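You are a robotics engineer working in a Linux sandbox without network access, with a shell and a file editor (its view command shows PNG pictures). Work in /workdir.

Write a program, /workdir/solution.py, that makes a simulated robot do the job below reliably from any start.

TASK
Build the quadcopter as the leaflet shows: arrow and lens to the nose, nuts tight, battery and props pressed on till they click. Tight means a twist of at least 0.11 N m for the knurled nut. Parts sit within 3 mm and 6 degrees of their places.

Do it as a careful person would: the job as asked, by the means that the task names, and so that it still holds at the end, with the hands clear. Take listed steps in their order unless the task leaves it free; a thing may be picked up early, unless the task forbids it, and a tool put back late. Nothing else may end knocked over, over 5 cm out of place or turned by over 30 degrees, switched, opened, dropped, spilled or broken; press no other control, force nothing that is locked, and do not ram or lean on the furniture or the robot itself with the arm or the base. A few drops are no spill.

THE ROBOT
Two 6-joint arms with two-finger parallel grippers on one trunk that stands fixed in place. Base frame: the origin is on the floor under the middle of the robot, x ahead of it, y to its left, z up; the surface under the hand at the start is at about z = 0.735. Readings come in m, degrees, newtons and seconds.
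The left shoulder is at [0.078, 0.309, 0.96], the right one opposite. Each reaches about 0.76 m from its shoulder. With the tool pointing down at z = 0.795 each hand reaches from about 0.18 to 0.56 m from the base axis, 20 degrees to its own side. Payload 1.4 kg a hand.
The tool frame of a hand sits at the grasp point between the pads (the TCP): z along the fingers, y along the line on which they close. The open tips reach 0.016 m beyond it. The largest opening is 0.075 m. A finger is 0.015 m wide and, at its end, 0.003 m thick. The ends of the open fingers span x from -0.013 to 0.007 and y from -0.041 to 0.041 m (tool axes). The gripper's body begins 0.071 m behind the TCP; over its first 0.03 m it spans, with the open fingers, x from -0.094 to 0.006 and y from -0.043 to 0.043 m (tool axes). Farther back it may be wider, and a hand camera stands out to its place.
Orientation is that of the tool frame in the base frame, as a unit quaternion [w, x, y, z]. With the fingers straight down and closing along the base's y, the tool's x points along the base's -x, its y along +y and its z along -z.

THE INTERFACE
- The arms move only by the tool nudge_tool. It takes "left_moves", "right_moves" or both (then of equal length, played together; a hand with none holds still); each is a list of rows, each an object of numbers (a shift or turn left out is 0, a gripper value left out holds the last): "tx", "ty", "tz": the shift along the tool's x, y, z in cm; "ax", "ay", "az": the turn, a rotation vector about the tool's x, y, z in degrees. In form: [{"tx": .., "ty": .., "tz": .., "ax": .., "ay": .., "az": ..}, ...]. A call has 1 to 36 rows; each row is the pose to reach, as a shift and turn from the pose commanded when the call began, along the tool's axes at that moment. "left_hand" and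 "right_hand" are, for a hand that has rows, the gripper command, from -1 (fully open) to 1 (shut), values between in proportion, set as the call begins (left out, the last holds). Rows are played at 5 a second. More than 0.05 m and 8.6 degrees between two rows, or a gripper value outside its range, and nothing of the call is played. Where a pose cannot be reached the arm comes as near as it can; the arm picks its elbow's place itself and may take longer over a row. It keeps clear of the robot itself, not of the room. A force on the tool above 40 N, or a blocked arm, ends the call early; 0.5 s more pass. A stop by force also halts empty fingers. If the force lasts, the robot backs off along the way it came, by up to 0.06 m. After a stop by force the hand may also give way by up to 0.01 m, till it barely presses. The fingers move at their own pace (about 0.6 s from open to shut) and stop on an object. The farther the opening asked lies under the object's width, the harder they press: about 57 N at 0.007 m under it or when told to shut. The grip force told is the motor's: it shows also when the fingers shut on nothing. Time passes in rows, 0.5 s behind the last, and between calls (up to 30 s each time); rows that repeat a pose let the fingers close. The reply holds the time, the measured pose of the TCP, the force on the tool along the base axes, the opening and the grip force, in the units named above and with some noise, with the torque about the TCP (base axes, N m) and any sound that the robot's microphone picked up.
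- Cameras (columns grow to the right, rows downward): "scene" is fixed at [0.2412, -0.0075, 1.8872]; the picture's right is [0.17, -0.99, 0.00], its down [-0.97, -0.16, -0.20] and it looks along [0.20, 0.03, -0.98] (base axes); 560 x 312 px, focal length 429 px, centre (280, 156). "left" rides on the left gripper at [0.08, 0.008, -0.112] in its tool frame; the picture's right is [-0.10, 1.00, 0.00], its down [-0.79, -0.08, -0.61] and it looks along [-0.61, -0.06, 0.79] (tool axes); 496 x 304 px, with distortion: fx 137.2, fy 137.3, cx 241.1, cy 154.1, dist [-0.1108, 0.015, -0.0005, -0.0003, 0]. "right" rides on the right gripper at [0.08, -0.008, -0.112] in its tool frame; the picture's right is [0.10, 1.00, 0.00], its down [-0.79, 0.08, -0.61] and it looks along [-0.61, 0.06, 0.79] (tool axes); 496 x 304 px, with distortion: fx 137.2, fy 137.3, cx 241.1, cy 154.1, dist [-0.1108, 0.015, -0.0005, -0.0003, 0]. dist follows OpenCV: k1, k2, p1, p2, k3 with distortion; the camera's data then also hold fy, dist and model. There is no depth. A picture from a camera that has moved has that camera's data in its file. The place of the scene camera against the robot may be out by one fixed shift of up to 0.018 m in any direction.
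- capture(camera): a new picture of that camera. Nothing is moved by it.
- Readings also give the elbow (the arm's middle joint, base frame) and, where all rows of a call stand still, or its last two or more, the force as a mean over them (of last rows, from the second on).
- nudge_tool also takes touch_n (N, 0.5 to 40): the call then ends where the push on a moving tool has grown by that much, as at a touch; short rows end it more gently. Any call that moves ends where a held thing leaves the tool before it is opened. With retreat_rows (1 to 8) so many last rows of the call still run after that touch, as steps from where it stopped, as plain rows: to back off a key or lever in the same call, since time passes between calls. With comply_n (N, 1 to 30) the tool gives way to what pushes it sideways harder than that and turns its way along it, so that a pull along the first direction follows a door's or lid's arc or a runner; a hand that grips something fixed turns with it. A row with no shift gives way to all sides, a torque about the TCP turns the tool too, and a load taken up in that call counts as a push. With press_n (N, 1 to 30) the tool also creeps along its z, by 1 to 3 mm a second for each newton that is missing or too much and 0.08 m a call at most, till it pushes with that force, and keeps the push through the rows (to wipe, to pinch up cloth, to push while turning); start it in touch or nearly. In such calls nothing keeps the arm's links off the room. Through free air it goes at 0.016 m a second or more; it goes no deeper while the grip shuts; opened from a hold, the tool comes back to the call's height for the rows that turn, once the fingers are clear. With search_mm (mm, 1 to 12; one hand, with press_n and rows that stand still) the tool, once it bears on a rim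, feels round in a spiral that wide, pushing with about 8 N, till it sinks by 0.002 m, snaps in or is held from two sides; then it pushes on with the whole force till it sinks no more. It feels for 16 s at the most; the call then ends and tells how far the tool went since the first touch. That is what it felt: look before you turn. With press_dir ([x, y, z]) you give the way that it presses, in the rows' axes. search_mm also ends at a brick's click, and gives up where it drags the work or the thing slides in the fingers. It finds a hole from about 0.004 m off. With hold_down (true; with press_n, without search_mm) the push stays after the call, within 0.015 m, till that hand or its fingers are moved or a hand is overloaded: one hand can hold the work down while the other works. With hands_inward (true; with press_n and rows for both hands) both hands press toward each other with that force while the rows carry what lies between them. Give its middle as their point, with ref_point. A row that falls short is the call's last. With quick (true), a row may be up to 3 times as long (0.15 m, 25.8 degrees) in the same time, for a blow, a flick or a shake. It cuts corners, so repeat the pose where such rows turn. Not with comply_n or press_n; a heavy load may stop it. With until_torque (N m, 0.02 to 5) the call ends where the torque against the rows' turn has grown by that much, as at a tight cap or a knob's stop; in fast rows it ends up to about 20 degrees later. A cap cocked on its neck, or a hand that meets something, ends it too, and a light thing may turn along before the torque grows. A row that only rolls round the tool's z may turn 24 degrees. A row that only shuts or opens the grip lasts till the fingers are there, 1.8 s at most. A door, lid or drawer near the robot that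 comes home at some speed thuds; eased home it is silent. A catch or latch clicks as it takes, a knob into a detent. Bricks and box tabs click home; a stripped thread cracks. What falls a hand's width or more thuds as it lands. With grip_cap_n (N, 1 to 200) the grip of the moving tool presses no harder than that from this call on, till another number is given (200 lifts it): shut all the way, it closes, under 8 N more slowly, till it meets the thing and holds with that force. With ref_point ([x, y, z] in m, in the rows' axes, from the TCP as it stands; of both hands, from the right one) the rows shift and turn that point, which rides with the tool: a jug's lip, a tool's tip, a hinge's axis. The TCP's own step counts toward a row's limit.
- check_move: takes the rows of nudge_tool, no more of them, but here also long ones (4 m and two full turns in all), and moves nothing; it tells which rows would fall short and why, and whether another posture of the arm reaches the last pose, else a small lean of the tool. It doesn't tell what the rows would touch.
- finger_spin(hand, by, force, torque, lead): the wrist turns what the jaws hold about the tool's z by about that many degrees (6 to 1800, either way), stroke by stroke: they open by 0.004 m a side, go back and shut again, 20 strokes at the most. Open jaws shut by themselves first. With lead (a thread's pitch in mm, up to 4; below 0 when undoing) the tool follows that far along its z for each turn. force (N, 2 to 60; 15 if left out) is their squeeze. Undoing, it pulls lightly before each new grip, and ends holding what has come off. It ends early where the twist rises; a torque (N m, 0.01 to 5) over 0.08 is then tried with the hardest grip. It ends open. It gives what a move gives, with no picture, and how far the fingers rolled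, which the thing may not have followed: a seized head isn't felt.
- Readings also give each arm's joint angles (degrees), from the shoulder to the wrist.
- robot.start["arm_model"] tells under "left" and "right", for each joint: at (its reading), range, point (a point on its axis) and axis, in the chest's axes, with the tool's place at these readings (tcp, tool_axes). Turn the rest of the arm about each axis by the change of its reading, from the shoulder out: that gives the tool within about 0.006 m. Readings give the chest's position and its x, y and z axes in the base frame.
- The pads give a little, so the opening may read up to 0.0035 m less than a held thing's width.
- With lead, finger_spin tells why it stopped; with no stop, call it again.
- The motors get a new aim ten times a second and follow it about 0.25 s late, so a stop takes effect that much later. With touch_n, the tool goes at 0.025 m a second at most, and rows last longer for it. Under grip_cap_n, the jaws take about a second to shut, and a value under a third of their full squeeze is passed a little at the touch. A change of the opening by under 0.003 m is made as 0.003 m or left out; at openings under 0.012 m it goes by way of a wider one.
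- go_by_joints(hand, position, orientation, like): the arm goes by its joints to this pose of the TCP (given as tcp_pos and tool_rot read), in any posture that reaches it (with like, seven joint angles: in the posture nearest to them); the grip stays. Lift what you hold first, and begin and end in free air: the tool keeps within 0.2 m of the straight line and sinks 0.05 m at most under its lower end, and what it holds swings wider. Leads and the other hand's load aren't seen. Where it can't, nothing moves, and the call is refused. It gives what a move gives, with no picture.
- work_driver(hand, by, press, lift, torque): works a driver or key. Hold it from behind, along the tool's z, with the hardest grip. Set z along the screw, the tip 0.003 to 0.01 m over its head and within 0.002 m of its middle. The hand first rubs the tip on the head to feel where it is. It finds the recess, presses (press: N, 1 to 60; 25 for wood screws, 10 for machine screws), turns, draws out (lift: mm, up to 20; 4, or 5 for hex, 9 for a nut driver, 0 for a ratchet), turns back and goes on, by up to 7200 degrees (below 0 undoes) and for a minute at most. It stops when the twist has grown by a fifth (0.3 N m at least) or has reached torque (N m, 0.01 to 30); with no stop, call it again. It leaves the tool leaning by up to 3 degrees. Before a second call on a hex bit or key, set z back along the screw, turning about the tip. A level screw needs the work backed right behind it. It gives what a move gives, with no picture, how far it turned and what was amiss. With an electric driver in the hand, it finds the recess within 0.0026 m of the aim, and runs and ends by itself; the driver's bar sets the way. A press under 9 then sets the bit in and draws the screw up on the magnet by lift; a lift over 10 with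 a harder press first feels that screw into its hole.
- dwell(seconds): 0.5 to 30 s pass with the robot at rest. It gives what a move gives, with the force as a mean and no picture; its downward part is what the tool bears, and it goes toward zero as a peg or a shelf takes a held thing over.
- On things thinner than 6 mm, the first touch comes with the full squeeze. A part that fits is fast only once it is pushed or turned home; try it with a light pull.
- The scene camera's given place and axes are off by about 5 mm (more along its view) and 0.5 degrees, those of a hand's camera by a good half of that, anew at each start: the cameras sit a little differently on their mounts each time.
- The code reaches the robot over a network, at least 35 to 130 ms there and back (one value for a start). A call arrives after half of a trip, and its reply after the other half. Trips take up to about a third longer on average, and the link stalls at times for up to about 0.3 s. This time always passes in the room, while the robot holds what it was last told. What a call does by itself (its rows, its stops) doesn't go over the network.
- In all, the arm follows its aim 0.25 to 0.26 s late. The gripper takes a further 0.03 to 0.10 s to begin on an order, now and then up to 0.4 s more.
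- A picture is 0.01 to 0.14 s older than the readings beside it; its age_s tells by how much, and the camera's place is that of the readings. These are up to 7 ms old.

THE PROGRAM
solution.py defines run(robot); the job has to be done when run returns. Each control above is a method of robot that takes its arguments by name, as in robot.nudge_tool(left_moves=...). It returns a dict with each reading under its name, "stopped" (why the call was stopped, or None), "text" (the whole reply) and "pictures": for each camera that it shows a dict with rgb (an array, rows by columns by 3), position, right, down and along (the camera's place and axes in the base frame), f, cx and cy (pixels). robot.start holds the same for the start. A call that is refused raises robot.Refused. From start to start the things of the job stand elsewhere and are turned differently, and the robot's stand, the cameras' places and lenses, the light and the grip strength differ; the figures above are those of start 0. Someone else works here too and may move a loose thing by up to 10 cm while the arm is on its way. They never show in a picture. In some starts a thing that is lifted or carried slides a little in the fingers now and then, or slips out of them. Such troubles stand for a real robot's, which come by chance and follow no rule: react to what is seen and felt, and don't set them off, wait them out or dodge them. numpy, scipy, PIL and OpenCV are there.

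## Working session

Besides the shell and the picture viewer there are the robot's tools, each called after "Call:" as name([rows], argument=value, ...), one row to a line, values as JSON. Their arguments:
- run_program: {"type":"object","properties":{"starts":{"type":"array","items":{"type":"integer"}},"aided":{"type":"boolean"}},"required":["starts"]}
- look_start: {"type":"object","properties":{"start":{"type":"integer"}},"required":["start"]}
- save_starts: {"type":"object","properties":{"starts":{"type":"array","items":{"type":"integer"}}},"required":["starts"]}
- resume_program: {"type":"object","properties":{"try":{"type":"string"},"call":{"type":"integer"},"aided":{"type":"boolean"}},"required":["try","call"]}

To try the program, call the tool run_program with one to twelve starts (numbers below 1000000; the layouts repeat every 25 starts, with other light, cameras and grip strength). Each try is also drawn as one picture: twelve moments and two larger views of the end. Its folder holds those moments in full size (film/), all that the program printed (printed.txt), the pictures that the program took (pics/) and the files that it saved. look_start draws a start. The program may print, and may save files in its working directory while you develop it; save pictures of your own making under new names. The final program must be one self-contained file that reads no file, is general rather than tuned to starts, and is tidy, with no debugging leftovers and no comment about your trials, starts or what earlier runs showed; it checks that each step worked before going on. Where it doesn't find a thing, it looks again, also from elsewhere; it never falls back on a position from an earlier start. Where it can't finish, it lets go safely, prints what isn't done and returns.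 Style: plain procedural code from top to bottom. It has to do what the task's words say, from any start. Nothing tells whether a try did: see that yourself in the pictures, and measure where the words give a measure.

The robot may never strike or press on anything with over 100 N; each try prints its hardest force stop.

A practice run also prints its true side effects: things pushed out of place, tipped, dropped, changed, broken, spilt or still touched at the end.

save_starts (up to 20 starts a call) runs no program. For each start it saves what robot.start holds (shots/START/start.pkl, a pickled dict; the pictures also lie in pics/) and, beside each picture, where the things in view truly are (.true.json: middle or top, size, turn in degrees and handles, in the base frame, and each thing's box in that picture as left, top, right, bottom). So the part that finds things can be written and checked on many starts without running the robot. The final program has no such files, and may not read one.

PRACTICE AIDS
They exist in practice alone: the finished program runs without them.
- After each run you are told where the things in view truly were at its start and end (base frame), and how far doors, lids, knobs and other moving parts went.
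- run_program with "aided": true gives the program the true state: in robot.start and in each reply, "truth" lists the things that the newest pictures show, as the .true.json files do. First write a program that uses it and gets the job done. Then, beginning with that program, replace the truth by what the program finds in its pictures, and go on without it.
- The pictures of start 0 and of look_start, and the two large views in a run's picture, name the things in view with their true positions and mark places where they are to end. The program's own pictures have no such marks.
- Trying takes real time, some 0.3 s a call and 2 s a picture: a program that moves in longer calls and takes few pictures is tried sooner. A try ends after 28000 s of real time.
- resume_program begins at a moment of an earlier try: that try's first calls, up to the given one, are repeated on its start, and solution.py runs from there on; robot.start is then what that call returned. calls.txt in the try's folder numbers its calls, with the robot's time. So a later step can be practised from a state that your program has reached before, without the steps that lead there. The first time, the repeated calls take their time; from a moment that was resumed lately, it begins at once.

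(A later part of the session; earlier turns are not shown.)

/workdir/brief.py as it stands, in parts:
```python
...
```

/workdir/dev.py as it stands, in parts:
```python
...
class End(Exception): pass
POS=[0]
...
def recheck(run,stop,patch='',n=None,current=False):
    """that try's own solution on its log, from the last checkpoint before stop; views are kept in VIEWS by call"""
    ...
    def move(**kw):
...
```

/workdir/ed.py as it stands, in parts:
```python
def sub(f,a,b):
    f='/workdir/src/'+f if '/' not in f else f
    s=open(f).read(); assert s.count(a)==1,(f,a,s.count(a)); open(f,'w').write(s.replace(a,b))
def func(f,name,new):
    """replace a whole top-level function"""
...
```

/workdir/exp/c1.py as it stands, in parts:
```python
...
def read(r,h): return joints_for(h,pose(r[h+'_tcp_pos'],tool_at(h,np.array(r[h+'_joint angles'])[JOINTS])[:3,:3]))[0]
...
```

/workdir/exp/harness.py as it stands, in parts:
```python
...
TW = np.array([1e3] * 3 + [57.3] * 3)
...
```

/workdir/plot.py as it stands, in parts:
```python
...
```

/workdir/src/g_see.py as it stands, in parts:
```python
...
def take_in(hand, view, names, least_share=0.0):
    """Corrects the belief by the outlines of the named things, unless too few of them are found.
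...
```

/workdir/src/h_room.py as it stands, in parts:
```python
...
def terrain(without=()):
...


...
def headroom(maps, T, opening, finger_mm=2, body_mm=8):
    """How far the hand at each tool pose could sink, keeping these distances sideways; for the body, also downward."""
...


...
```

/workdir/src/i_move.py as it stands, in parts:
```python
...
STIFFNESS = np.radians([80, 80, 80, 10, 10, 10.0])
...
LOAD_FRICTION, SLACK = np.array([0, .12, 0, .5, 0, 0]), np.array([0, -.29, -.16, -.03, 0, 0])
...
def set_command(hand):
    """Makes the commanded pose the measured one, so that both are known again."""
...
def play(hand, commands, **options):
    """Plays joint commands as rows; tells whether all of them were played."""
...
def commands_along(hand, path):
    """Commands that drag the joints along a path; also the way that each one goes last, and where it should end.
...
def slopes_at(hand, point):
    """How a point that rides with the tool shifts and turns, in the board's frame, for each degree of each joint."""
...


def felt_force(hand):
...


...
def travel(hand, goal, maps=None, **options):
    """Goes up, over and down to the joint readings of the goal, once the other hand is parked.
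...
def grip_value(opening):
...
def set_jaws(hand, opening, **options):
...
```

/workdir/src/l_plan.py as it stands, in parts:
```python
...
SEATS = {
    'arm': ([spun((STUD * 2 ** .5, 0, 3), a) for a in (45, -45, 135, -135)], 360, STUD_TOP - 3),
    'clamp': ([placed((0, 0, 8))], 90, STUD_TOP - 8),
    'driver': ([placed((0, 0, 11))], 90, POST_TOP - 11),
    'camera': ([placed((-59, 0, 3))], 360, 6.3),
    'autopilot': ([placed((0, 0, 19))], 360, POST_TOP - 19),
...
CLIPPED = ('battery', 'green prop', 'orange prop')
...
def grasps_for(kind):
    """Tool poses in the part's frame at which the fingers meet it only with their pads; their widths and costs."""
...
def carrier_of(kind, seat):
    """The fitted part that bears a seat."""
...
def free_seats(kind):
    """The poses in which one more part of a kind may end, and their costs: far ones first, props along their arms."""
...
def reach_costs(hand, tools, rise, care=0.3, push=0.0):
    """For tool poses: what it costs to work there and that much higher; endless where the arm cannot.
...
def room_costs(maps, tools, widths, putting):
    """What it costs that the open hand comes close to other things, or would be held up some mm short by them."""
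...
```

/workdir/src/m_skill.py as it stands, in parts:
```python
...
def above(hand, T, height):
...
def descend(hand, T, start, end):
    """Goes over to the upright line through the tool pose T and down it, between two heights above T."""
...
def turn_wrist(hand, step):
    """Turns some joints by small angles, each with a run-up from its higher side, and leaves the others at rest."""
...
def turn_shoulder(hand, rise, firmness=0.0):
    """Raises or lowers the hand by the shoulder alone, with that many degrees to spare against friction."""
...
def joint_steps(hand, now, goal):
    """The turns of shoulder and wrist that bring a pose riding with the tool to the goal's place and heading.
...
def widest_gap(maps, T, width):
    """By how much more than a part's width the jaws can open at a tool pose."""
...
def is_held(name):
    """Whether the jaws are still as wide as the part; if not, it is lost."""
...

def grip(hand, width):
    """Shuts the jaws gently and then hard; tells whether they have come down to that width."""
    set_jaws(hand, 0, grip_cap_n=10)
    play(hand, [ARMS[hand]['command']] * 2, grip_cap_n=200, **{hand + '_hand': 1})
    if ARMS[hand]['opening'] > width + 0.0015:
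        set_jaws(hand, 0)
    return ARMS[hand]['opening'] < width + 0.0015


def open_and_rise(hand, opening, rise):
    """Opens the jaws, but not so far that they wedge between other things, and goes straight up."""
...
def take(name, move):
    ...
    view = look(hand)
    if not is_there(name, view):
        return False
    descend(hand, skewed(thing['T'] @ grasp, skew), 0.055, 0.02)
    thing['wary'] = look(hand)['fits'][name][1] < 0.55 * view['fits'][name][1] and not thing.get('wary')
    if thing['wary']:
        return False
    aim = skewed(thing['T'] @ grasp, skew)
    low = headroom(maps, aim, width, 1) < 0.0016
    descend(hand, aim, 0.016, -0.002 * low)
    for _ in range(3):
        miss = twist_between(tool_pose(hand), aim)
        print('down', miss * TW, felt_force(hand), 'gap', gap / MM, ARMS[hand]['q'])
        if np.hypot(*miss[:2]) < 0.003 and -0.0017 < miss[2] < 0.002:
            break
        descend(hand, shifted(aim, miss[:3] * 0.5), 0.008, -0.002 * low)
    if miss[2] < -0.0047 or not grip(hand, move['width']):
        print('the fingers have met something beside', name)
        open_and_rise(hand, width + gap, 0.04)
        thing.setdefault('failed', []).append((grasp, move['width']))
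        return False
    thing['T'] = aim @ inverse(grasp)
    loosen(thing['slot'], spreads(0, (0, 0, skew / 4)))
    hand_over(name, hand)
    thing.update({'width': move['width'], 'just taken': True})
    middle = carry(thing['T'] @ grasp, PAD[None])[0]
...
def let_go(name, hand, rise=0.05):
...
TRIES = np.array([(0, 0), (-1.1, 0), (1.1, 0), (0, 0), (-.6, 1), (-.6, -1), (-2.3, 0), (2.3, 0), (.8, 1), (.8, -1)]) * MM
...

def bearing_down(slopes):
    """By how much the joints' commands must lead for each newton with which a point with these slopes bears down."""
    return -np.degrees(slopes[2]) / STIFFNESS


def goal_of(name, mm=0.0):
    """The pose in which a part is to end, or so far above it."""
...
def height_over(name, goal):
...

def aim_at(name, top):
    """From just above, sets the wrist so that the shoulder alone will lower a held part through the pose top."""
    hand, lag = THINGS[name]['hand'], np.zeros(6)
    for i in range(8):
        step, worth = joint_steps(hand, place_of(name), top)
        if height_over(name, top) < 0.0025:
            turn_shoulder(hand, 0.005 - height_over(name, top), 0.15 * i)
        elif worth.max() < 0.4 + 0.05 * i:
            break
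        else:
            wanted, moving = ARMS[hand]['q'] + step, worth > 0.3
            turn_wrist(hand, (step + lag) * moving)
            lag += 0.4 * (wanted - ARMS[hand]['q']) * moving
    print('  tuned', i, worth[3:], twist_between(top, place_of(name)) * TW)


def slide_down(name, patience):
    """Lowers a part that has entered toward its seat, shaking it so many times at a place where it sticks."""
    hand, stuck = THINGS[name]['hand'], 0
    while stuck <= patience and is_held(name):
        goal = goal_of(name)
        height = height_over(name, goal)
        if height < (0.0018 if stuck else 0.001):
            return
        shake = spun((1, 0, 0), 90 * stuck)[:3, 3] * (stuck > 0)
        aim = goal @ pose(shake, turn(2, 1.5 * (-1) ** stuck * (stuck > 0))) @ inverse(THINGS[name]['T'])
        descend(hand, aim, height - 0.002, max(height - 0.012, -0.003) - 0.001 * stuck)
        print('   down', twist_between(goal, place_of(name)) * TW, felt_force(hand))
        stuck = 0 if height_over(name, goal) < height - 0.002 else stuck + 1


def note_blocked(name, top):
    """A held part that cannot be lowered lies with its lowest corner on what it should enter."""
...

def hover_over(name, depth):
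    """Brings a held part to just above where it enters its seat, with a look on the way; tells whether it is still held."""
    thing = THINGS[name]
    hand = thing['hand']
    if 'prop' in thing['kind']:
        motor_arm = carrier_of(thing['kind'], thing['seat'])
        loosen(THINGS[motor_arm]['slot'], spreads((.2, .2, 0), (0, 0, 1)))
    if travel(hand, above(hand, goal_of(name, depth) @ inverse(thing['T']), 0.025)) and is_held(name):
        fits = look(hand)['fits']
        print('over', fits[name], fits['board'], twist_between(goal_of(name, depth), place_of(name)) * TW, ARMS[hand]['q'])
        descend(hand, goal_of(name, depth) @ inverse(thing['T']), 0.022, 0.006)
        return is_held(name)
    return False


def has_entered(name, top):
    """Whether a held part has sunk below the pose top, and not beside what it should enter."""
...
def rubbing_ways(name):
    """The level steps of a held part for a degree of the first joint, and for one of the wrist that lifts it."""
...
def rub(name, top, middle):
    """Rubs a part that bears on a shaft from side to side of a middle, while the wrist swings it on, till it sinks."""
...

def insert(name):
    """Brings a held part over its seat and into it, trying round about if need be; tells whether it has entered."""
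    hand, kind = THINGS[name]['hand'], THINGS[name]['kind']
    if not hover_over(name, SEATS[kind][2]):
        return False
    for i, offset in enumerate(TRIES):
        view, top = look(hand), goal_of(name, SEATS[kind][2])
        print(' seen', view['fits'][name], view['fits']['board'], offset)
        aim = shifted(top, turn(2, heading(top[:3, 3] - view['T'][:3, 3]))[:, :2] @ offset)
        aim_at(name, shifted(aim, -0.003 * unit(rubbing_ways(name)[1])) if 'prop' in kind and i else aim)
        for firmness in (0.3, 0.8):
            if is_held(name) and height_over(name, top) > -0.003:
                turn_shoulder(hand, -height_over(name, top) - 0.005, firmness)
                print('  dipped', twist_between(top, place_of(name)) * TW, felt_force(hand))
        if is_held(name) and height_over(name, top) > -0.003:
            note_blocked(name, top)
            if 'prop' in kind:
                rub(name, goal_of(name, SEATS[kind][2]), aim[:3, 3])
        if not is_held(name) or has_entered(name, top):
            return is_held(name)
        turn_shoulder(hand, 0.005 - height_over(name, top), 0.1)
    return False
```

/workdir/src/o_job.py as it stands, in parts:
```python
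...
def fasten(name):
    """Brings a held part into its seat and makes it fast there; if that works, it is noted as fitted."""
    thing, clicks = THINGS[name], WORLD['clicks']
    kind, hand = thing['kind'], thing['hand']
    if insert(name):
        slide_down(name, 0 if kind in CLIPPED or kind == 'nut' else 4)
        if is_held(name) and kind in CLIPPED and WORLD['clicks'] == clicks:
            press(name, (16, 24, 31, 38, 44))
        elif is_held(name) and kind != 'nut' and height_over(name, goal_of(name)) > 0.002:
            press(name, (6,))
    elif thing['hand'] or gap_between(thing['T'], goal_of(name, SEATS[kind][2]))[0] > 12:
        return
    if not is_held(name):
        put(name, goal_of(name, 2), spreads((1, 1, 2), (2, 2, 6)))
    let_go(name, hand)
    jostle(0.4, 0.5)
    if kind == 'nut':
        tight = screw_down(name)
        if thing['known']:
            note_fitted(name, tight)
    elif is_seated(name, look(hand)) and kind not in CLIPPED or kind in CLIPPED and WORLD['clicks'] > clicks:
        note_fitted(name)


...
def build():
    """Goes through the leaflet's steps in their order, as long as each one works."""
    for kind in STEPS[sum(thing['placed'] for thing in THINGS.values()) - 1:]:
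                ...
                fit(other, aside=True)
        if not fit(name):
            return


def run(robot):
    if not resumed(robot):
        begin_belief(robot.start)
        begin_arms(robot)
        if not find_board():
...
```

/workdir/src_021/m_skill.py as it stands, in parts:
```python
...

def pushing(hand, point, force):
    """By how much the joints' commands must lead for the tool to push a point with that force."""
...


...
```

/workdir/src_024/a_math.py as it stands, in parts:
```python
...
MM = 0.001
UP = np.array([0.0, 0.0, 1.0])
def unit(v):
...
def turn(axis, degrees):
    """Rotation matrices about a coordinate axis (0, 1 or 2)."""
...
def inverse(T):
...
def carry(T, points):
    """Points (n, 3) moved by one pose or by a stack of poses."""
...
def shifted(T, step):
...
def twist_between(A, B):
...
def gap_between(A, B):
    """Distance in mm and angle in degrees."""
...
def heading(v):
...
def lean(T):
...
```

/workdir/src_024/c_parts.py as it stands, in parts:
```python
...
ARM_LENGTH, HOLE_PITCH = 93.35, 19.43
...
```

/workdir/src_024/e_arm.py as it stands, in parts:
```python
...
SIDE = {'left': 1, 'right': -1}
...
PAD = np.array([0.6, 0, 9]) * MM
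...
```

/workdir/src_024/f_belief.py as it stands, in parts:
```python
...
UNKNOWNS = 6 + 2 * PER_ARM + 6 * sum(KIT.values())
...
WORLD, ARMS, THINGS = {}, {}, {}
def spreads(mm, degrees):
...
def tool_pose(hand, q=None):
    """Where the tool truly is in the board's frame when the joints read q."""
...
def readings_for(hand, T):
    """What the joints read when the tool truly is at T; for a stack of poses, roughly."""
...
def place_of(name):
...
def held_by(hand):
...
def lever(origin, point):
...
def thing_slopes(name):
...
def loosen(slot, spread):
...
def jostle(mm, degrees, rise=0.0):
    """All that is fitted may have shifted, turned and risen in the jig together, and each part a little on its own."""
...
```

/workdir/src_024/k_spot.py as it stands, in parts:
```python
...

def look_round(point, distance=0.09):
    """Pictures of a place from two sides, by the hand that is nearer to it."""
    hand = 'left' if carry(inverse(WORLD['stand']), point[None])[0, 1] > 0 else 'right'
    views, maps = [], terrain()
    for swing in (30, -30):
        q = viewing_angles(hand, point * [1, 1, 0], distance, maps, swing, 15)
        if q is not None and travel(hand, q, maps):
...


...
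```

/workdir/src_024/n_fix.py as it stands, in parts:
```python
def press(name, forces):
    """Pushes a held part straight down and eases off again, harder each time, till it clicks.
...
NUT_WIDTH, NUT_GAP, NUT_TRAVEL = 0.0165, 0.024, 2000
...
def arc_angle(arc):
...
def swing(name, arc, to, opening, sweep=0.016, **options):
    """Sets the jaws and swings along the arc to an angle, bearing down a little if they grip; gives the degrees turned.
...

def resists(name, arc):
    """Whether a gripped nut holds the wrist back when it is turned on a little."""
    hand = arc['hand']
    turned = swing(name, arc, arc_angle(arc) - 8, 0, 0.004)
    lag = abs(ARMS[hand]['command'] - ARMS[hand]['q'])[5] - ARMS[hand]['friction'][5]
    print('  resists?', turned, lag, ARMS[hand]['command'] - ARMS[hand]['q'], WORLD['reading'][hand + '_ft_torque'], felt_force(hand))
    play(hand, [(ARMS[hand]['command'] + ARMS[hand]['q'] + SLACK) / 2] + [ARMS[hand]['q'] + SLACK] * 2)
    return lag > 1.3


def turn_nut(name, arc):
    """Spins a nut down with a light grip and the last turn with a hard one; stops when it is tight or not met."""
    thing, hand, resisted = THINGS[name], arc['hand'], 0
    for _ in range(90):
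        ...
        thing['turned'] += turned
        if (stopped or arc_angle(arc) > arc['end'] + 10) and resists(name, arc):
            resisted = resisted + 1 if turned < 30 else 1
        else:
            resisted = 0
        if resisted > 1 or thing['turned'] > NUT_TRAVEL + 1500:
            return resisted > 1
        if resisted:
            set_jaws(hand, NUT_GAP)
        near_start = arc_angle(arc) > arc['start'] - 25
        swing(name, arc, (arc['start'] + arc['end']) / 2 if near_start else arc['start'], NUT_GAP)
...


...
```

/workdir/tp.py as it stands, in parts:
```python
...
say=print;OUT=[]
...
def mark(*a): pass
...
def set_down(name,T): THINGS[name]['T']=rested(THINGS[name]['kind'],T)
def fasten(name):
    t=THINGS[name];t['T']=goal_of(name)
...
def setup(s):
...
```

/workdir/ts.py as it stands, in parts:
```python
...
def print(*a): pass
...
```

```bash
cd /workdir; (python3 ts.py NOTHING 024_start120 024_start117 024_start113 024_start114 024_start115 024_start116 > /tmp/ts.txt 2>&1 &) ; cat yaws.py; python3 brief.py 024_start116 643 720 | cut -c1-170 | head -70
```

```text
# arms' yaw against the frame, measured anew in each picture
exec(open('dev.py').read())
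import re
run=sys.argv[1];marks=[(int(m[1]),m[2]) for m in re.finditer(r'\[(\d+)\] MARK (.*) t=',open(f'runs/{run}/out.txt').read())]
patch='''
_look2=look
def look(hand):
    v=_look2(hand);keep=copy.deepcopy((WORLD['stand'],WORLD['spread'],ARMS,THINGS))
    arms=[n for n,t in THINGS.items() if t['kind']=='arm' and t['placed']]
    jostle(.5,1)
    for n in arms: loosen_about(n,carry(THINGS[n]['T'],np.array([[-.0097,0,0]]))[0],spreads((.2,.2,0),(0,0,2)))
    fixed=['board']+[n for n,t in THINGS.items() if t['placed']]
    take_in(hand,dict(v),fixed,.4);F=THINGS['frame']['T'];out=[]
    for n in arms:
        A=thing_slopes(n)[5]-thing_slopes('frame')[5];sd=57.3*np.sqrt(A@WORLD['spread']@A)
        out.append('%5.1f'%(twist_between(F@THINGS[n]['seat'],THINGS[n]['T'])*TW)[5] if sd<.8 else '    -')
    RES.append((POS[0],'F %4.1f |'%heading(F[:3,0])+''.join(out)))
    WORLD['stand'],WORLD['spread']=keep[:2]
    for k in ARMS: ARMS[k].update(keep[2][k])
    for k in THINGS: THINGS[k].update(keep[3][k])
    return v
RES=[]
'''
for (a,name),(b,_) in zip(marks,marks[1:]):
    if re.search(sys.argv[2],name):
        g=recheck(run,b,patch,n=a);R=g['RES']
        print(run[-3:],'%-14s'%name,'   '.join('%d %s'%r for r in [R[i] for i in sorted({min(3,len(R)-1),len(R)-2,len(R)-1})]),flush=True)
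print([[(int(round(t["seat"][0,3]*1e3)),int(round(t["seat"][1,3]*1e3))) for t in THINGS.values() if k in t["kind"] and t.get("seat") is not None] for k in ("arm","prop")])
[643] MARK green prop 1 t=1650 real=4022
[643] PLAN green prop 1 right False 2 3.5 14.4 .95 .00
[645] there? 92 .74 .65 ((.65 .56 (.31 1.5)))
[648] down (-1.7 1.1 1.2 -.05 .02 .53) (.07 -.70 .60) gap 16.0 (-11.9 35 113 35 90 81)
[652] lifted (91 .53 2.9) (.72 -.07 .71 .34 .49 .05) 13.9 (1.5 .64)
[657] there? 92 .80 .73 ((.74 .18 (.28 .19)))
[657] PLAN green prop 1 left (95 95) 1 2.3 14.4 25 25
[660] there? 93 .79 .69 ((.70 .36 (.57 .44)))
[663] down (.08 1.2 -.91 .12 .36 .28) (.06 -1.2 -.10) gap 16.0 (55 49 84 33 66 -57)
[667] lifted (61 .86 .83) (-.42 .05 -.13 -.22 .26 -.17) 13.9 (1.2 .48)
[669] over (72 .82 .37) (864 .73 5.6) (-.45 .93 24 .14 .23 -.11) (19.5 54 62 39 95 15.8)
    dips -0,0,-0 -0,0,-0
[676]     rub 1.4 -.67 -.67 .58 (-.03 1.1 4.0)
[677]     rub -2.8 -.41 -.72 .67 (-1.2 -.75 5.7)
[678]     rub 1.8 -.37 -.67 .82 (-.84 .73 3.5)
[679]     rub -3.0 -.05 -.93 .89 (-2.8 .20 4.5)
[680]     rub 2.9 -.25 -.79 .98 (-2.4 2.0 3.4)
[681]     rub -2.6 -.20 -.99 1.1 (-4.4 -.75 4.7)
[682]     rub 3.0 .03 -.87 1.2 (.15 .70 4.4)
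[683]     rub -2.6 -.01 -1.3 1.3 (-4.1 -.26 8.7)
[684]     rub 3.4 .11 -1.1 1.3 (-2.6 2.2 2.8)
[685]     rub -2.6 .17 -1.4 1.3 (-5.0 .17 7.5)
[686]     rub 4.1 -.01 -1.2 1.3 (-1.5 1.8 3.8)
[687]     rub -2.1 .34 -1.4 1.3 (-5.6 -.51 10.3)
[688]     rub 4.3 .81 -.99 1.3 (.00 1.6 2.9)
[689]     rub -1.8 .56 -1.4 1.3 (-5.5 -.61 9.0)
[690]     rub 4.4 .71 -1.1 1.3 (-.70 1.8 3.1)
[691]     rub -1.8 .62 -1.3 1.3 (-5.4 .09 7.3)
[692]     rub 4.6 .90 -.93 1.3 (-1.1 1.4 3.9)
[693]     rub -1.7 1.1 -1.5 1.3 (-6.9 .13 8.8)
[694]     rub 4.5 1.1 -1.3 1.3 (-2.9 3.3 3.4)
[695]     rub -1.6 1.1 -1.2 1.3 (-4.7 -1.0 9.0)
[696]     rub 4.6 1.4 -.96 1.3 (-1.7 2.7 3.2)
[697]     rub -1.4 1.3 -1.3 1.3 (-6.3 .01 8.4)
    dips -1,0,2 -1,0,-2
[707]     rub 3.6 -2.0 -4.3 .44 (-2.4 1.8 1.8)
[709]    down (-.46 -.04 2.6 -.17 .42 -.07) (.19 -.60 5.0)
[710] TEXT heard: snap
[710]   pressed 16 16 (-1.0 -.33 1.5 -.17 .42 -.17) (-2.5 -.32 2.4) 13.9
[714] seated? 92 .73 (-1.7 -.12 1.4 -.37 .60 -.08)
[715] MARK orange prop 1 t=1791 real=4341
[715] PLAN orange prop 1 right (95 -95) 1 2.8 14.4 30 30
[718] there? 90 .85 .53 ((.55 .33 (.57 179)))
```

```bash
cd /workdir; cat > miss.py <<'E'
# how well the pictures at the prop seats show the motor's miss against the frame
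exec(open('dev.py').read())
import re
patch='''
_look2=look
def look(hand):
    v=_look2(hand);keep=copy.deepcopy((WORLD['stand'],WORLD['spread'],ARMS,THINGS))
    n=held_by(hand)
    if n and THINGS[n].get('seat') is not None and gap_between(place_of(n),goal_of(n))[0]<22:
        a=carrier_of(THINGS[n]['kind'],THINGS[n]['seat'])
        jostle(.3,1);loosen(THINGS[a]['slot'],spreads((.1,.1,0),(0,0,1)))
        fixed=['board']+[k for k,t in THINGS.items() if t['placed']]
        fit=take_in(hand,dict(v),fixed,.4);F=THINGS['frame']['T'];p=goal_of(n)[:3,3];way=unit(np.cross(UP,p))
        A=way@(lever(F[:3,3],p)@thing_slopes('frame')-lever(THINGS[a]['T'][:3,3],p)@thing_slopes(a))[:3]
        RES.append('%d F%.1f miss %.1f+-%.1f'%(POS[0],heading(F[:3,0]),1e3*way@((F@THINGS[n]['seat'])[:3,3]-p),1e3*np.sqrt(A@WORLD['spread']@A)))
        INFO[:]=[hand,'%.0f'%(180-lean(tool_pose(hand))),(THINGS[n]['seat'][:2,3]*1e3).round().tolist()]
    WORLD['stand'],WORLD['spread']=keep[:2]
    for k in ARMS: ARMS[k].update(keep[2][k])
    for k in THINGS: THINGS[k].update(keep[3][k])
    return v
RES=[];INFO=[]
'''
for run in sys.argv[1:]:
  marks=[(int(m[1]),m[2]) for m in re.finditer(r'\[(\d+)\] MARK (.*) t=',open(f'runs/{run}/out.txt').read())]
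  for (a,name),(b,_) in zip(marks,marks[1:]):
    if 'prop' in name:
        g=recheck(run,min(b,a+110),patch,n=a)
        print(run[-3:],g['INFO'],' | '.join(g['RES'][:4]),flush=True)
E
timeout 560 python3 miss.py 024_start111 024_start112 024_start113 024_start115 024_start116 024_start121 2>&1 | tail -30; cat /tmp/ts.txt
```

```text
111 ['left', '20', [95.0, 95.0]] 808 F-2.1 miss -5.2+-0.8 | 818 F-2.3 miss -5.4+-0.8 | 837 F-2.3 miss -5.1+-0.8 | 865 F-2.4 miss -4.5+-0.8
111 ['right', '15', [95.0, -95.0]] 1337 F-0.8 miss 4.2+-1.1
111 ['right', '1', [-95.0, -95.0]] 1371 F-1.3 miss 1.5+-1.1
111 ['left', '5', [-95.0, 95.0]] 1414 F-0.9 miss -2.5+-1.5 | 1429 F-1.1 miss -2.3+-1.5 | 1447 F-0.9 miss -2.4+-1.3 | 1478 F-0.9 miss -2.0+-1.1
112 ['right', '45', [95.0, 95.0]] 763 F-2.1 miss 0.4+-0.7
112 [] 
112 ['right', '5', [-95.0, -95.0]] 855 F-1.4 miss -3.3+-0.9
112 ['left', '15', [-95.0, 95.0]] 887 F-1.5 miss -2.8+-0.8 | 895 F-1.5 miss -2.4+-0.8 | 907 F-1.5 miss -2.7+-0.9 | 920 F-1.3 miss -2.9+-0.8
113 ['right', '46', [95.0, 95.0]] 889 F-1.8 miss 2.6+-0.7 | 910 F-2.0 miss 2.6+-0.7
113 [] 
113 [] 
== 024_start120 16 24 s
== 024_start117 16 24 s
== 024_start113 16 22 s
== 024_start114 16 27 s
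== 024_start115 16 23 s
== 024_start116 16 24 s
```

```bash
cd /workdir; cat > /tmp/e2.py <<'E'
exec(open('/workdir/ed.py').read())
func('f_belief.py','jostle','''def loosen_together(names, point, spread):
    """Makes the poses of things that move as one less sure by shifts, and by turns about a point."""
    A = np.zeros((UNKNOWNS, 6))
    for thing in (THINGS[name] for name in names):
        A[thing['slot']:thing['slot'] + 6] = lever(point, thing['T'][:3, 3]) * spread
    WORLD['spread'] += A @ A.T


def jostle(mm, degrees, rise=0.0):
    """All that is fitted may have shifted, turned and risen in the jig together, and each part a little on its own."""
    fitted = [name for name, thing in THINGS.items() if thing['placed']]
    loosen_together(fitted, np.zeros(3), spreads((mm, mm, rise), (rise, rise, degrees)))
    for name in fitted:
        loosen(THINGS[name]['slot'], spreads((.05, .05, .02), (.02, .02, .2)))
''')
sub('k_spot.py','''def look_round(point, distance=0.09):
    """Pictures of a place from two sides, by the hand that is nearer to it."""
    hand = 'left' if carry(inverse(WORLD['stand']), point[None])[0, 1] > 0 else 'right'
''','''def look_round(point, hand=None):
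    """Pictures of a place from two sides, by the hand that is nearer to it unless one is given."""
    hand = hand or ('left' if carry(inverse(WORLD['stand']), point[None])[0, 1] > 0 else 'right')
''')
sub('k_spot.py',"point * [1, 1, 0], distance, maps","point * [1, 1, 0], 0.09, maps")
# taking
sub('m_skill.py','''    low = headroom(maps, aim, width, 1) < 0.0016
    descend(hand, aim, 0.016, -0.002 * low)
    for _ in range(3):
        miss = twist_between(tool_pose(hand), aim)
        print('down', miss * TW, felt_force(hand), 'gap', gap / MM, ARMS[hand]['q'])
        if np.hypot(*miss[:2]) < 0.003 and -0.0017 < miss[2] < 0.002:
            break
        descend(hand, shifted(aim, miss[:3] * 0.5), 0.008, -0.002 * low)
    if miss[2] < -0.0047 or not grip(hand, move['width']):
''','''    if not (reach_down(hand, aim, 0.016, headroom(maps, aim, width, 1) < 0.0016) and grip(hand, move['width'])):
''')
sub('m_skill.py','''def grip(hand, width):''','''def reach_down(hand, aim, height, to_ground=False):
    """Lowers open jaws from a height to a tool pose; tells whether nothing has held them up."""
    descend(hand, aim, height, -0.002 * to_ground)
    for _ in range(3):
        miss = twist_between(tool_pose(hand), aim)
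        print('down', miss * TW, felt_force(hand), ARMS[hand]['q'])
        if np.hypot(*miss[:2]) < 0.003 and -0.0017 < miss[2] < 0.002:
            break
        descend(hand, shifted(aim, miss[:3] * 0.5), 0.008, -0.002 * to_ground)
    return tool_pose(hand)[2, 3] < aim[2, 3] + 0.0047


def grip(hand, width):''')
# fitting
sub('m_skill.py','''def bearing_down(slopes):
    """By how much the joints' commands must lead for each newton with which a point with these slopes bears down."""
    return -np.degrees(slopes[2]) / STIFFNESS
''','''def pushing(slopes, force=-UP):
    """By how much the joints' commands must lead for a point with these slopes to push with a force, or 1 N down."""
    return np.degrees(force @ slopes[:3]) / STIFFNESS
''')
for f in ('m_skill.py','n_fix.py'):
    s=open('/workdir/src/'+f).read();open('/workdir/src/'+f,'w').write(s.replace('bearing_down(','pushing('))
func('m_skill.py','aim_at','''def aim_at(name, top):
    """From just above, sets the wrist so that the shoulder alone will lower a held part through the pose top.

    Tells whether that could be done by small turns.
    """
    hand, lag = THINGS[name]['hand'], np.zeros(6)
    for i in range(8):
        step, worth = joint_steps(hand, place_of(name), top)
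        if abs(step[3:]).max() > 7:
            break
        if height_over(name, top) < 0.0025:
            turn_shoulder(hand, 0.005 - height_over(name, top), 0.15 * i)
        elif worth.max() < 0.4 + 0.05 * i:
            break
        else:
            wanted, moving = ARMS[hand]['q'] + step, worth > 0.3
            turn_wrist(hand, (step + lag) * moving)
            lag += 0.4 * (wanted - ARMS[hand]['q']) * moving
    print('  tuned', i, worth[3:], twist_between(top, place_of(name)) * TW)
    return joint_steps(hand, place_of(name), top)[1].max() < 2.5
''')
sub('m_skill.py','''        if height < (0.0018 if stuck else 0.001):
            return
''','''        if height < (0.0018 if stuck else 0.001) or not is_in_line(name):
            return
''')
sub('m_skill.py','''def slide_down(name, patience):''','''def is_in_line(name):
    """Whether a part is on the way that leads down into its seat."""
    miss = twist_between(goal_of(name), place_of(name))
    return miss[2] < (SEATS[THINGS[name]['kind']][2] + 2) * MM and np.hypot(*miss[:2]) < 0.01


def slide_down(name, patience):''')
func('m_skill.py','hover_over','''def loosen_motor_arm(prop, degrees):
    """The motor arm that bears a prop's seat may have swung about its holes, and the prop too if it is on."""
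    motor_arm = carrier_of(THINGS[prop]['kind'], THINGS[prop]['seat'])
    pivot = carry(THINGS[motor_arm]['T'], np.array([[-HOLE_PITCH / 4 * MM, 0, 0]]))[0]
    loosen_together([motor_arm] + [prop] * THINGS[prop]['placed'], pivot, spreads((.15, .15, 0), (0, 0, degrees)))


def hover_over(name, depth):
    """Brings a held part to just above where it enters its seat, with a look on the way; tells whether it is still held."""
    thing = THINGS[name]
    hand = thing['hand']
    if 'prop' in thing['kind']:
        jostle(0.3, 0.5)
        loosen_motor_arm(name, 1)
    if travel(hand, above(hand, goal_of(name, depth) @ inverse(thing['T']), 0.025)) and is_held(name):
        fits = look(hand)['fits']
        print('over', fits[name], fits['board'], twist_between(goal_of(name, depth), place_of(name)) * TW, ARMS[hand]['q'])
        descend(hand, goal_of(name, depth) @ inverse(thing['T']), 0.022, 0.006)
        return is_held(name)
    return False
''')
func('m_skill.py','insert','''def insert(name):
    """Brings a held part over its seat and into it, trying round about if need be; tells whether it has entered."""
    hand, kind, astray = THINGS[name]['hand'], THINGS[name]['kind'], True
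    for i, offset in enumerate(TRIES):
        if astray and not hover_over(name, SEATS[kind][2]):
            return False
        view, top = look(hand), goal_of(name, SEATS[kind][2])
        print(' seen', view['fits'][name], view['fits']['board'], offset)
        aim = shifted(top, turn(2, heading(top[:3, 3] - view['T'][:3, 3]))[:, :2] @ offset)
        astray = not aim_at(name, shifted(aim, -0.003 * unit(rubbing_ways(name)[1])) if 'prop' in kind and i else aim)
        if astray:
            set_command(hand)
            continue
        for firmness in (0.3, 0.8):
            if is_held(name) and height_over(name, top) > -0.003:
                turn_shoulder(hand, -height_over(name, top) - 0.005, firmness)
                print('  dipped', twist_between(top, place_of(name)) * TW, felt_force(hand))
        if is_held(name) and height_over(name, top) > 0.005:
            print('something else is in the way')
            return False
        if is_held(name) and height_over(name, top) > -0.003:
            note_blocked(name, top)
            if 'prop' in kind:
                rub(name, goal_of(name, SEATS[kind][2]), aim[:3, 3])
        if not is_held(name) or has_entered(name, top):
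            return is_held(name)
        turn_shoulder(hand, 0.005 - height_over(name, top), 0.1)
        astray = 'prop' in kind or lean(inverse(top) @ place_of(name)) > 2.2
    return False
''')
# nuts
func('n_fix.py','resists','''def resists(name, arc):
    """Whether a gripped nut holds the wrist back when it is turned on a little."""
    hand = arc['hand']
    turned = swing(name, arc, arc_angle(arc) - 8, 0, 0.004)
    lag = np.linalg.norm((abs(ARMS[hand]['command'] - ARMS[hand]['q']) - ARMS[hand]['friction'])[4:].clip(0))
    print('  resists?', turned, lag, ARMS[hand]['command'] - ARMS[hand]['q'], WORLD['reading'][hand + '_ft_torque'], felt_force(hand))
    play(hand, [(ARMS[hand]['command'] + ARMS[hand]['q'] + SLACK) / 2] + [ARMS[hand]['q'] + SLACK] * 2)
    return lag > 1.1
''')
sub('n_fix.py',"thing, hand, resisted = THINGS[name], arc['hand'], 0","thing, hand, stops = THINGS[name], arc['hand'], 0")
sub('n_fix.py',"""        if (stopped or arc_angle(arc) > arc['end'] + 10) and resists(name, arc):
            resisted = resisted + 1 if turned < 30 else 1
        else:
            resisted = 0
        if resisted > 1 or thing['turned'] > NUT_TRAVEL + 1500:
            return resisted > 1
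        if resisted:
            set_jaws(hand, NUT_GAP)
""","""        if stopped or arc_angle(arc) > arc['end'] + 10:
            stops = stops + 1 if turned < 30 else 1
            if resists(name, arc) and stops > 1 or stopped and stops > 3:
                return True
            set_jaws(hand, NUT_GAP)
        else:
            stops = 0
        if thing['turned'] > NUT_TRAVEL + 1500:
            return False
""")
open('/workdir/src/n_fix.py','a').write('''

# ---------------------------------------------------------------- setting the motor arms square

# The frame can turn by so many degrees to either side in its jig.
JIG_PLAY = 2.3


def off_square(name):
    """The level way round the frame at a fitted prop, and how far along it the prop's place on the frame lies."""
    frame, now = THINGS['frame']['T'], goal_of(name)[:3, 3]
    way = unit(np.cross(UP, now - frame[:3, 3]))
    return way, ((frame @ THINGS[name]['seat'])[:3, 3] - now) @ way


def shove(hand, step, force):
    """Moves gripping jaws by a level step with that much force to spare, bearing down a little, and eases off."""
    arm, tool = ARMS[hand], tool_pose(hand)
    command = commands_along(hand, [readings_for(hand, shifted(tool, step))])[0][0]
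    command = command + pushing(slopes_at(hand, carry(tool, PAD[None])[0]), force * unit(step) - 1.5 * UP)
    play(hand, list(np.linspace(arm['command'], command, 4)[1:]) + [command])
    play(hand, [(arm['command'] + arm['q'] + SLACK) / 2] + [arm['q'] + SLACK] * 2)


def swing_motor_arm(name, hand):
    """Shoves a gripped, fitted prop toward its place on the frame, harder each time that nothing gives.

    The frame turns along till it meets its jig; only then does the motor arm swing.
    """
    force = 0.5
    jostle(0.3, 0.5)
    look(hand)
    for _ in range(20):
        (way, miss), before, turned = off_square(name), goal_of(name), heading(THINGS['frame']['T'][:3, 0])
        print('  square', name, miss / MM, 'frame', turned, 'force', force, tool_pose(hand)[:3, 3] / MM)
        if abs(miss) < 0.001 or force > 7 or ARMS[hand]['opening'] < 0.01:
            break
        shove(hand, way * np.clip(miss, -0.003, 0.003), force)
        free = turned * np.sign(miss) < JIG_PLAY - 0.6
        jostle(0.2, 0.8 if free else 0.2)
        loosen_motor_arm(name, 0.4 if free else 0.9)
        look(hand)
        force += 0.7 * (gap_between(before, goal_of(name))[0] < 0.6)


def square_up(name, leeway):
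    """Motor arms have play on their studs: measures the one under a fitted prop, and swings it if it is off by more."""
    thing, (hand, grasp) = THINGS[name], THINGS[name]['hold']
    for attempt in range(4):
        jostle(0.4, 0.8)
        loosen_motor_arm(name, 1)
        look_round(thing['T'][:3, 3] / 2, hand)
        maps = terrain([name])
        opening = thing['width'] + widest_gap(maps, thing['T'] @ grasp, thing['width'])
        room = headroom(maps, thing['T'] @ grasp, opening, 1, 4)
        print('SQUARE', name, off_square(name)[1] / MM, 'frame', heading(THINGS['frame']['T'][:3, 0]), 'room', room / MM)
        if abs(off_square(name)[1]) < leeway or attempt == 3 or room < -0.004:
            break
        if travel(hand, above(hand, thing['T'] @ grasp, 0.03), **{hand + '_hand': grip_value(opening)}):
            look(hand)
            if reach_down(hand, thing['T'] @ grasp, 0.027) and grip(hand, thing['width']):
                swing_motor_arm(name, hand)
            open_and_rise(hand, opening, 0.04)
    thing['fast'] = abs(off_square(name)[1]) < 0.003
''')
sub('o_job.py',"""        if is_held(name) and kind in CLIPPED and WORLD['clicks'] == clicks:
            press(name, (16, 24, 31, 38, 44))
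""","""        if is_held(name) and not is_in_line(name):
            return
        if is_held(name) and kind in CLIPPED and WORLD['clicks'] == clicks:
            press(name, (16, 24, 31, 38, 44))
""")
sub('o_job.py',"""    let_go(name, hand)
    jostle(0.4, 0.5)
""","""    thing['hold'] = hand, inverse(place_of(name)) @ tool_pose(hand)
    let_go(name, hand)
    jostle(0.4, 0.5)
""")
sub('o_job.py',"""        if not fit(name):
            return
""","""        if not fit(name):
            return
        if 'prop' in kind:
            square_up(name, 0.0015)
    mark('check')
    for name in [other for other, thing in THINGS.items() if 'prop' in thing['kind'] and other != name]:
        square_up(name, 0.002)
""")
E
python3 /tmp/e2.py; ./mk.sh exp/full.py; sed -n '/^def let_go/,/^def set_down/p' src/m_skill.py; python3 - <<'E'
import re,glob
v=[]
for f in glob.glob('/workdir/runs/024_*/out.txt'):
    for l in open(f):
        m=re.search(r'tuned \d \((.*?)\) \((.*?)\)',l)
        if m:
            w=[float(x) for x in m[1].split()];t=[float(x) for x in m[2].split()]
            v.append((max(w),(t[3]**2+t[4]**2)**.5,f[-11:-8]))
import numpy as np
a=np.array([x[:2] for x in v if x[2] not in('121','111')]);print(len(a),np.percentile(a,[50,80,90,95,99],axis=0).round(1))
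E
```

```text
def let_go(name, hand, rise=0.05):
    thing, gap = THINGS[name], widest_gap(terrain(), tool_pose(hand), THINGS[name]['width'])
    hand_over(name, None)
    loosen(thing['slot'], spreads(1, 1.5))
    open_and_rise(hand, thing['width'] + gap, rise)


def set_down(name, T):
175 [[ 0.4  0.8]
 [ 0.5  1.1]
 [ 0.6  1.5]
 [ 0.8  4.1]
 [ 2.1 26.6]]
```

```bash
cd /workdir; sed -i 's/^def fasten(name):/def square_up(*a): pass\ndef fasten(name):/' tp.py; (python3 tp.py 20 17 8 9 10 11 12 13 14 15 16 > /tmp/tp1.txt 2>&1 &); (python3 tp.py 21 3 4 0 1 2 5 6 7 > /tmp/tp2.txt 2>&1 &) ; sleep 240; cat /tmp/tp1.txt /tmp/tp2.txt
```

```text
20 [ 0.63 -0.02] 17 s bat:6.9R50>50_ arm1:7.7L40>40m arm1:4.4L50>50 arm2:6.0L15>15_ arm2:4.6R50>50 arm3:2.0L40>40 arm4:5.1L25>25m arm4:2.1R35>35 cla:2.6R45>45 **NONE driver** **LOST driver**
17 [ 0.57 -0.02] 57 s nut2:3.0R15>15_ arm1:4.5L45>45_ arm1:2.3R50>50 arm2:3.4L45>45 arm3:1.5L30>30 arm4:2.6L0>0_ arm4:1.4R25>25 cla:2.2R35>35 dri:2.9L40>40 cam:1.7L35>35 aut:3.7L33>45_ aut:2.0R40>40 dec:4.6R35>35_ dec:1.8R40>40 nut1:1.8R40>40 [r100/45] nut2:1.9R30>30 [r115/30] nut3:2.0L45>45 [l90/50] nut4:4.8R20>20_ nut4:3.5L50>40_ nut4:1.6L35>35 [l100/40] bat:3.1R35>35 gre1:7.1R41>36_ gre1:4.5L45>45 ora1:4.1R40>40 gre2:3.9R41>36_ gre2:1.4R10>10 ora2:3.6R45>45_ ora2:1.5L15>15
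8 [ 0.55 -0.07] 79 s aut:3.6L40>40_ arm1:6.2L45>45m arm1:2.4R50>50 arm2:5.0L25>25_ arm2:3.3L50>50 arm3:6.9L22>44m arm3:1.6L35>35 arm4:3.2L35>35_ arm4:1.3R20>20 cla:2.1R30>30 dri:1.8R29>30 cam:3.0L20>20_ cam:1.3R25>25 aut:1.7R30>30 dec:1.7R40>40 nut1:1.7R35>35 [r110/40] nut2:1.8R40>40 [r95/50] nut3:1.4R25>25 [r130/20] nut4:4.8R20>20_ nut4:3.4L50>40_ nut4:1.6R35>35 [r115/30] bat:2.9R35>35 gre1:5.9R0>0_ gre1:4.8L50>50 ora1:6.7R36>41_ ora1:3.6R40>40 gre2:3.4R46>45_ gre2:1.2R5>5 ora2:5.4R11>9_ ora2:3.6L50>40_ ora2:1.6L15>15
9 [ 0.56 -0.02] 51 s arm2:2.8L50>50 arm1:4.5L45>45_ arm1:2.2R50>50 arm3:2.5L10>10_ arm3:1.4R25>25 arm4:1.6L30>30 cla:2.2R35>35 dri:2.2R35>35 cam:2.9L35>35 aut:2.4L44>45 dec:4.4R20>20_ dec:1.8R40>40 nut1:1.8R40>40 [r90/45] nut2:1.9R30>30 [r125/30] nut3:2.0L45>45 [r90/55] nut4:4.6R6>60_ nut4:1.6L35>35 [l100/40] bat:4.5R15>15_ <skew25> bat:3.0R35>35 gre1:6.1R25>25_ gre1:4.4L45>45 ora1:3.9R40>40 gre2:5.7R10>9_ gre2:3.4R50>40_ gre2:1.3R10>10 ora2:4.9R5>59_ ora2:1.4L15>15
21 [ 0.62 -0.07] 38 s dec:3.8R40>40_ nut1:3.5L30>30_ nut2:3.2R10>10_ arm1:4.2L5>5_ arm1:2.9R50>50 arm2:8.6L49>50_ arm2:5.9R55>55m arm3:3.0L16>15_ arm3:1.7R35>35 arm4:4.5L45>45 cla:2.4R40>40 dri:2.8R40>40 cam:2.5L54>55 aut:4.4L44>50_ aut:2.3R45>45 dec:2.0R45>45 nut1:2.1R45>45 [r90/55] nut2:2.1R35>35 [r105/40] nut3:2.2R40>40 [r95/50] nut4:4.8R6>60_ nut4:2.2R55>55 [r75/55] bat:5.9R55>55 gre1:9.3R31>30_ gre1:7.5L62>62 ora1:5.3R50>50 gre2:3.7R44>45_ gre2:1.6R15>15 ora2:3.0R30>30
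3 [0.57 0.08] 71 s dri:3.0L3>5_ gre1:5.9R45>45_ arm1:5.4L24>45m arm1:2.1L50>50 arm2:4.6L10>10_ arm2:3.4R50>50 arm3:1.9L15>15 arm4:2.8L1>0_ arm4:1.7R40>40 cla:2.1L30>30 dri:1.8L30>30 cam:2.6L35>35 aut:3.2L18>10_ aut:1.7L30>30 dec:4.7R35>35_ dec:1.9L40>40 nut1:1.7L40>40 [l90/40] nut2:1.8L25>25 [l125/20] nut3:5.7R32>21_ nut3:3.7L50>40_ nut3:1.8L40>40 [l90/50] nut4:1.6L35>35 [l115/30] bat:4.3R35>35_ bat:2.5L30>30 gre1:3.8L40>40 ora1:5.4R50>50 gre2:5.4R5>59_ gre2:1.7R20>20 ora2:2.6R5>5_ ora2:1.3L10>10
4 [0.58 0.03] 61 s dec:5.2R35>35_ nut2:3.1R20>20_ nut3:3.0L15>15_ arm1:2.5L45>45 arm2:5.3L50>50m arm3:1.5L25>25 arm4:2.7L0>0_ arm4:1.6R35>35 cla:2.2L30>30 dri:2.2L29>35 cam:3.8L45>45_ cam:1.5L30>30 aut:2.0L32>40 dec:2.4R45>45 nut1:1.8L40>40 [l100/45] nut2:1.9L30>30 [l120/30] nut3:2.0L45>45 [l85/55] nut4:1.7L40>40 [l110/40] bat:4.1R45>45 gre1:5.2R1>0_ gre1:4.1L40>40 ora1:10.8R22>53_ ora1:7.0R45>45_ ora1:4.9R50>50 gre2:4.0R41>36_ gre2:1.6R15>15 ora2:3.5R45>45_ ora2:1.3L10>10
```

```bash
cd /workdir; for x in "111 72 86" "110 340 350" "117 218 228" "111 762 775" "115 1022 1048"; do set -- $x; echo "== $x"; python3 brief.py 024_start$1 $2 $3 | cut -c1-190; done
```

```text
== 111 72 86
[73] there? 116 .85 .73 ((.73 .18 (.34 .14)))
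[76] down (-1.7 -.59 -2.0 -.16 .52 -.02) (.49 -1.0 -.19) gap 16.0 (-17.9 40 105 1.0 67 -34)
[77] down (.31 -.11 .11 -.16 .52 -.02) (-.60 .11 .29) gap 16.0 (-17.9 40 105 .35 67 -34)
[80] TEXT stopped in row 6 (left hand): the held thing left the tool; the commanded pose is now the measured one
[81] arm 1 is not between the fingers
[85] PLAN arm 1 left (29 -29) 1 1.7 16.0 35 35
== 110 340 350
[342] down (2.3 1.4 1.0 .14 -.23 -.00) (-.62 -.28 .89) gap 16.0 (24 34 122 43 92 -15.5)
[346] lifted (27 .72 .43) (-.04 -.04 -.10 .13 -.09 .05) 14.8 (2.4 .40)
[347] TEXT stopped in row 6 (right hand): the held thing left the tool; the commanded pose is now the measured one
[348] PLAN nut 1 right False 2 2.4 16.5 11.8 15.4
[349] nut 1 is not between the fingers
== 117 218 228
[218] there? 131 .84 .34 ((.33 .94 (6.8 .92)))
[221] down (-.21 -.53 -2.9 -.28 .09 -.02) (-1.3 -1.4 -.52) gap 16.0 (53 56 73 15.1 92 4.3)
[222] down (-.24 -.42 -1.1 -.40 .27 .04) (.22 -.60 -1.00) gap 16.0 (53 56 74 14.4 92 4.3)
[225] TEXT stopped in row 4 (right hand): the held thing left the tool; the commanded pose is now the measured one
[226] clamp is not between the fingers
== 111 762 775
[763] there? 110 .87 .67 ((.66 90 (.36 2.0)))
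[766] down (-1.1 -1.0 -2.9 -.35 -.07 .06) (-.50 .51 .19) gap 5.0 (-6.2 25 132 9.4 52 -68)
[767] down (1.1 -.17 .98 .13 -.12 -.15) (-1.7 .53 3.9) gap 5.0 (-6.2 25 132 8.6 53 -69)
[771] lifted (103 .82 2.8) (-.58 -.44 .14 .71 -.42 1.3) 13.5 (1.1 1.8)
[772] TEXT stopped in row 4 (right hand): the held thing left the tool; the commanded pose is now the measured one
[773] PLAN green prop 1 right False 2 4.0 14.4 38 37
[774] green prop 1 is not between the fingers
== 115 1022 1048
[1022] MARK green prop 2 t=2579 real=6704
[1022] PLAN green prop 2 right False 2 3.6 14.4 40 36
[1024] there? 115 .86 .52 ((.51 91 (1.2 .37)))
[1027] down (-9.4 .26 -3.6 .25 2.3 -.43) (-.26 .30 3.3) gap 16.0 (-13.3 19.1 150 -34 77 -15.1)
[1028] down (.92 -.04 -.13 .17 .92 .09) (-2.3 .56 3.8) gap 16.0 (-13.4 18.5 152 -34 78 -15.0)
[1031] green prop 2 is not between the fingers
[1035] PLAN green prop 2 right False 2 4.4 14.4 40 36
[1037] there? 116 .81 .46 ((.46 90 (.20 .52)))
[1040] down (-9.6 .88 -3.8 .27 2.5 .02) (-2.0 -.44 3.4) gap 16.0 (-3.0 22 145 -34 101 12.5)
[1041] down (-.71 -.46 .14 .20 1.3 -.09) (-2.3 -.44 3.1) gap 16.0 (-2.8 22 146 -34 101 12.5)
[1044] green prop 2 is not between the fingers
[1048] PLAN green prop 2 right False 2 3.3 14.4 35 55
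```

```bash
cd /workdir; cat > /tmp/d20.py <<'E'
exec(open('/workdir/tp.py').read().split("if __name__")[0])
setup('20')
for n,t in THINGS.items(): say(n,(t['T'][:3,3]*1e3).round(),'%.0f %.0f'%(heading(t['T'][:3,0]),lean(t['T'])),end='; ')
say()
_fit=fit
def fit(name,aside=False):
    if name=='driver': return False
    return _fit(name,aside)
try: build()
except Exception as e: say(e)
name='driver';G,w,c=grasps_for(name);maps=terrain([name])
ideals,_=free_seats(name)
for h in SIDE:
    T=place_of(name)@G;r=reach_costs(h,T,.02);ok=np.isfinite(r)
    say(h,'pick',ok.sum(),np.sort(r[ok]+room_costs(maps,T[ok],w[ok],False))[:5] if ok.any() else '')
    for s in ideals:
        T=s@G;r=reach_costs(h,T,(SEATS[name][2]+8)*MM,1.5);ok=np.isfinite(r)
        if ok.any():
            hr=headroom(maps,T[ok],w[ok]+.004,1)
            say(h,'seat',ok.sum(),sorted(set((180-lean(T[ok])).round().tolist())),np.sort(hr)[-4:]*1e3)
E
python3 /tmp/d20.py; cat /tmp/tp1.txt | tail -n +5; cat /tmp/tp2.txt | tail -n +4
```

```text
frame [ 0. -0.  0.] 0 0; arm 1 [ 16. 286.  -0.] 90 0; arm 2 [-108.  286.   -0.] 90 0; arm 3 [-170.  286.   -0.] 90 0; arm 4 [-46. 286.  -0.] 90 0; clamp [-140.  200.    9.] -0 0; driver [-191.   39.    0.] 5 0; camera [ 61. 301.   0.] -152 0; autopilot [ 17. 142.  -0.] -171 0; deck [  30. -428.   -0.] -28 0; nut 1 [-150.  -30.    0.] 0 0; nut 2 [-113.  -15.    0.] -0 0; nut 3 [-198.  -48.    0.] -0 0; nut 4 [-210. -309.   -0.] 46 0; battery [ 29. -92.  -0.] 64 0; green prop 1 [-129. -355.    0.] -90 1; green prop 2 [-116. -138.    7.] 16 90; orange prop 1 [ -86. -216.    7.] -178 91; orange prop 2 [-175. -356.   -0.] 90 1; 
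left pick 131 [0.11 0.12 0.12 0.12 0.12]
left seat 12 [45.0, 50.0, 55.0] [-18.47 -13.88 -12.91  -7.77]
left seat 12 [45.0, 50.0, 55.0] [-18.47 -13.88 -12.91  -7.77]
left seat 12 [45.0, 50.0, 55.0] [-18.47 -13.88 -12.91  -7.77]
left seat 12 [45.0, 50.0, 55.0] [-18.47 -13.88 -12.91  -7.77]
right pick 119 [0.14 0.15 0.15 0.15 0.16]
right seat 17 [40.0, 45.0, 50.0, 55.0] [-12.91  -9.83  -7.77  -4.17]
right seat 17 [40.0, 45.0, 50.0, 55.0] [-12.91  -9.83  -7.77  -4.17]
right seat 17 [40.0, 45.0, 50.0, 55.0] [-12.91  -9.83  -7.77  -4.17]
right seat 17 [40.0, 45.0, 50.0, 55.0] [-12.91  -9.83  -7.77  -4.17]
0 [ 0.51 -0.02] 72 s aut:3.1L30>30_ gre2:5.7R45>31_ arm1:2.4L45>45 arm2:3.3L0>0_ arm2:2.1R50>50 arm3:7.4L9>9m arm3:4.7R51>40m arm3:1.2R15>15 arm4:1.4L20>20 cla:2.0R25>25 dri:1.6R25>25 cam:2.2L25>25 aut:1.6R25>25 dec:1.5R35>35 nut1:1.5R30>30 [r115/30] nut2:1.7R35>35 [l100/35] nut3:1.3R20>20 [r220/10] nut4:1.4R30>30 [l125/20] bat:2.3R25>25 gre1:5.6L50>40_ gre1:3.3L35>35 ora1:5.2R34>55_ ora1:3.0R30>30 gre2:1.2R5>5 ora2:4.8R8>54_ ora2:1.2L5>5
```

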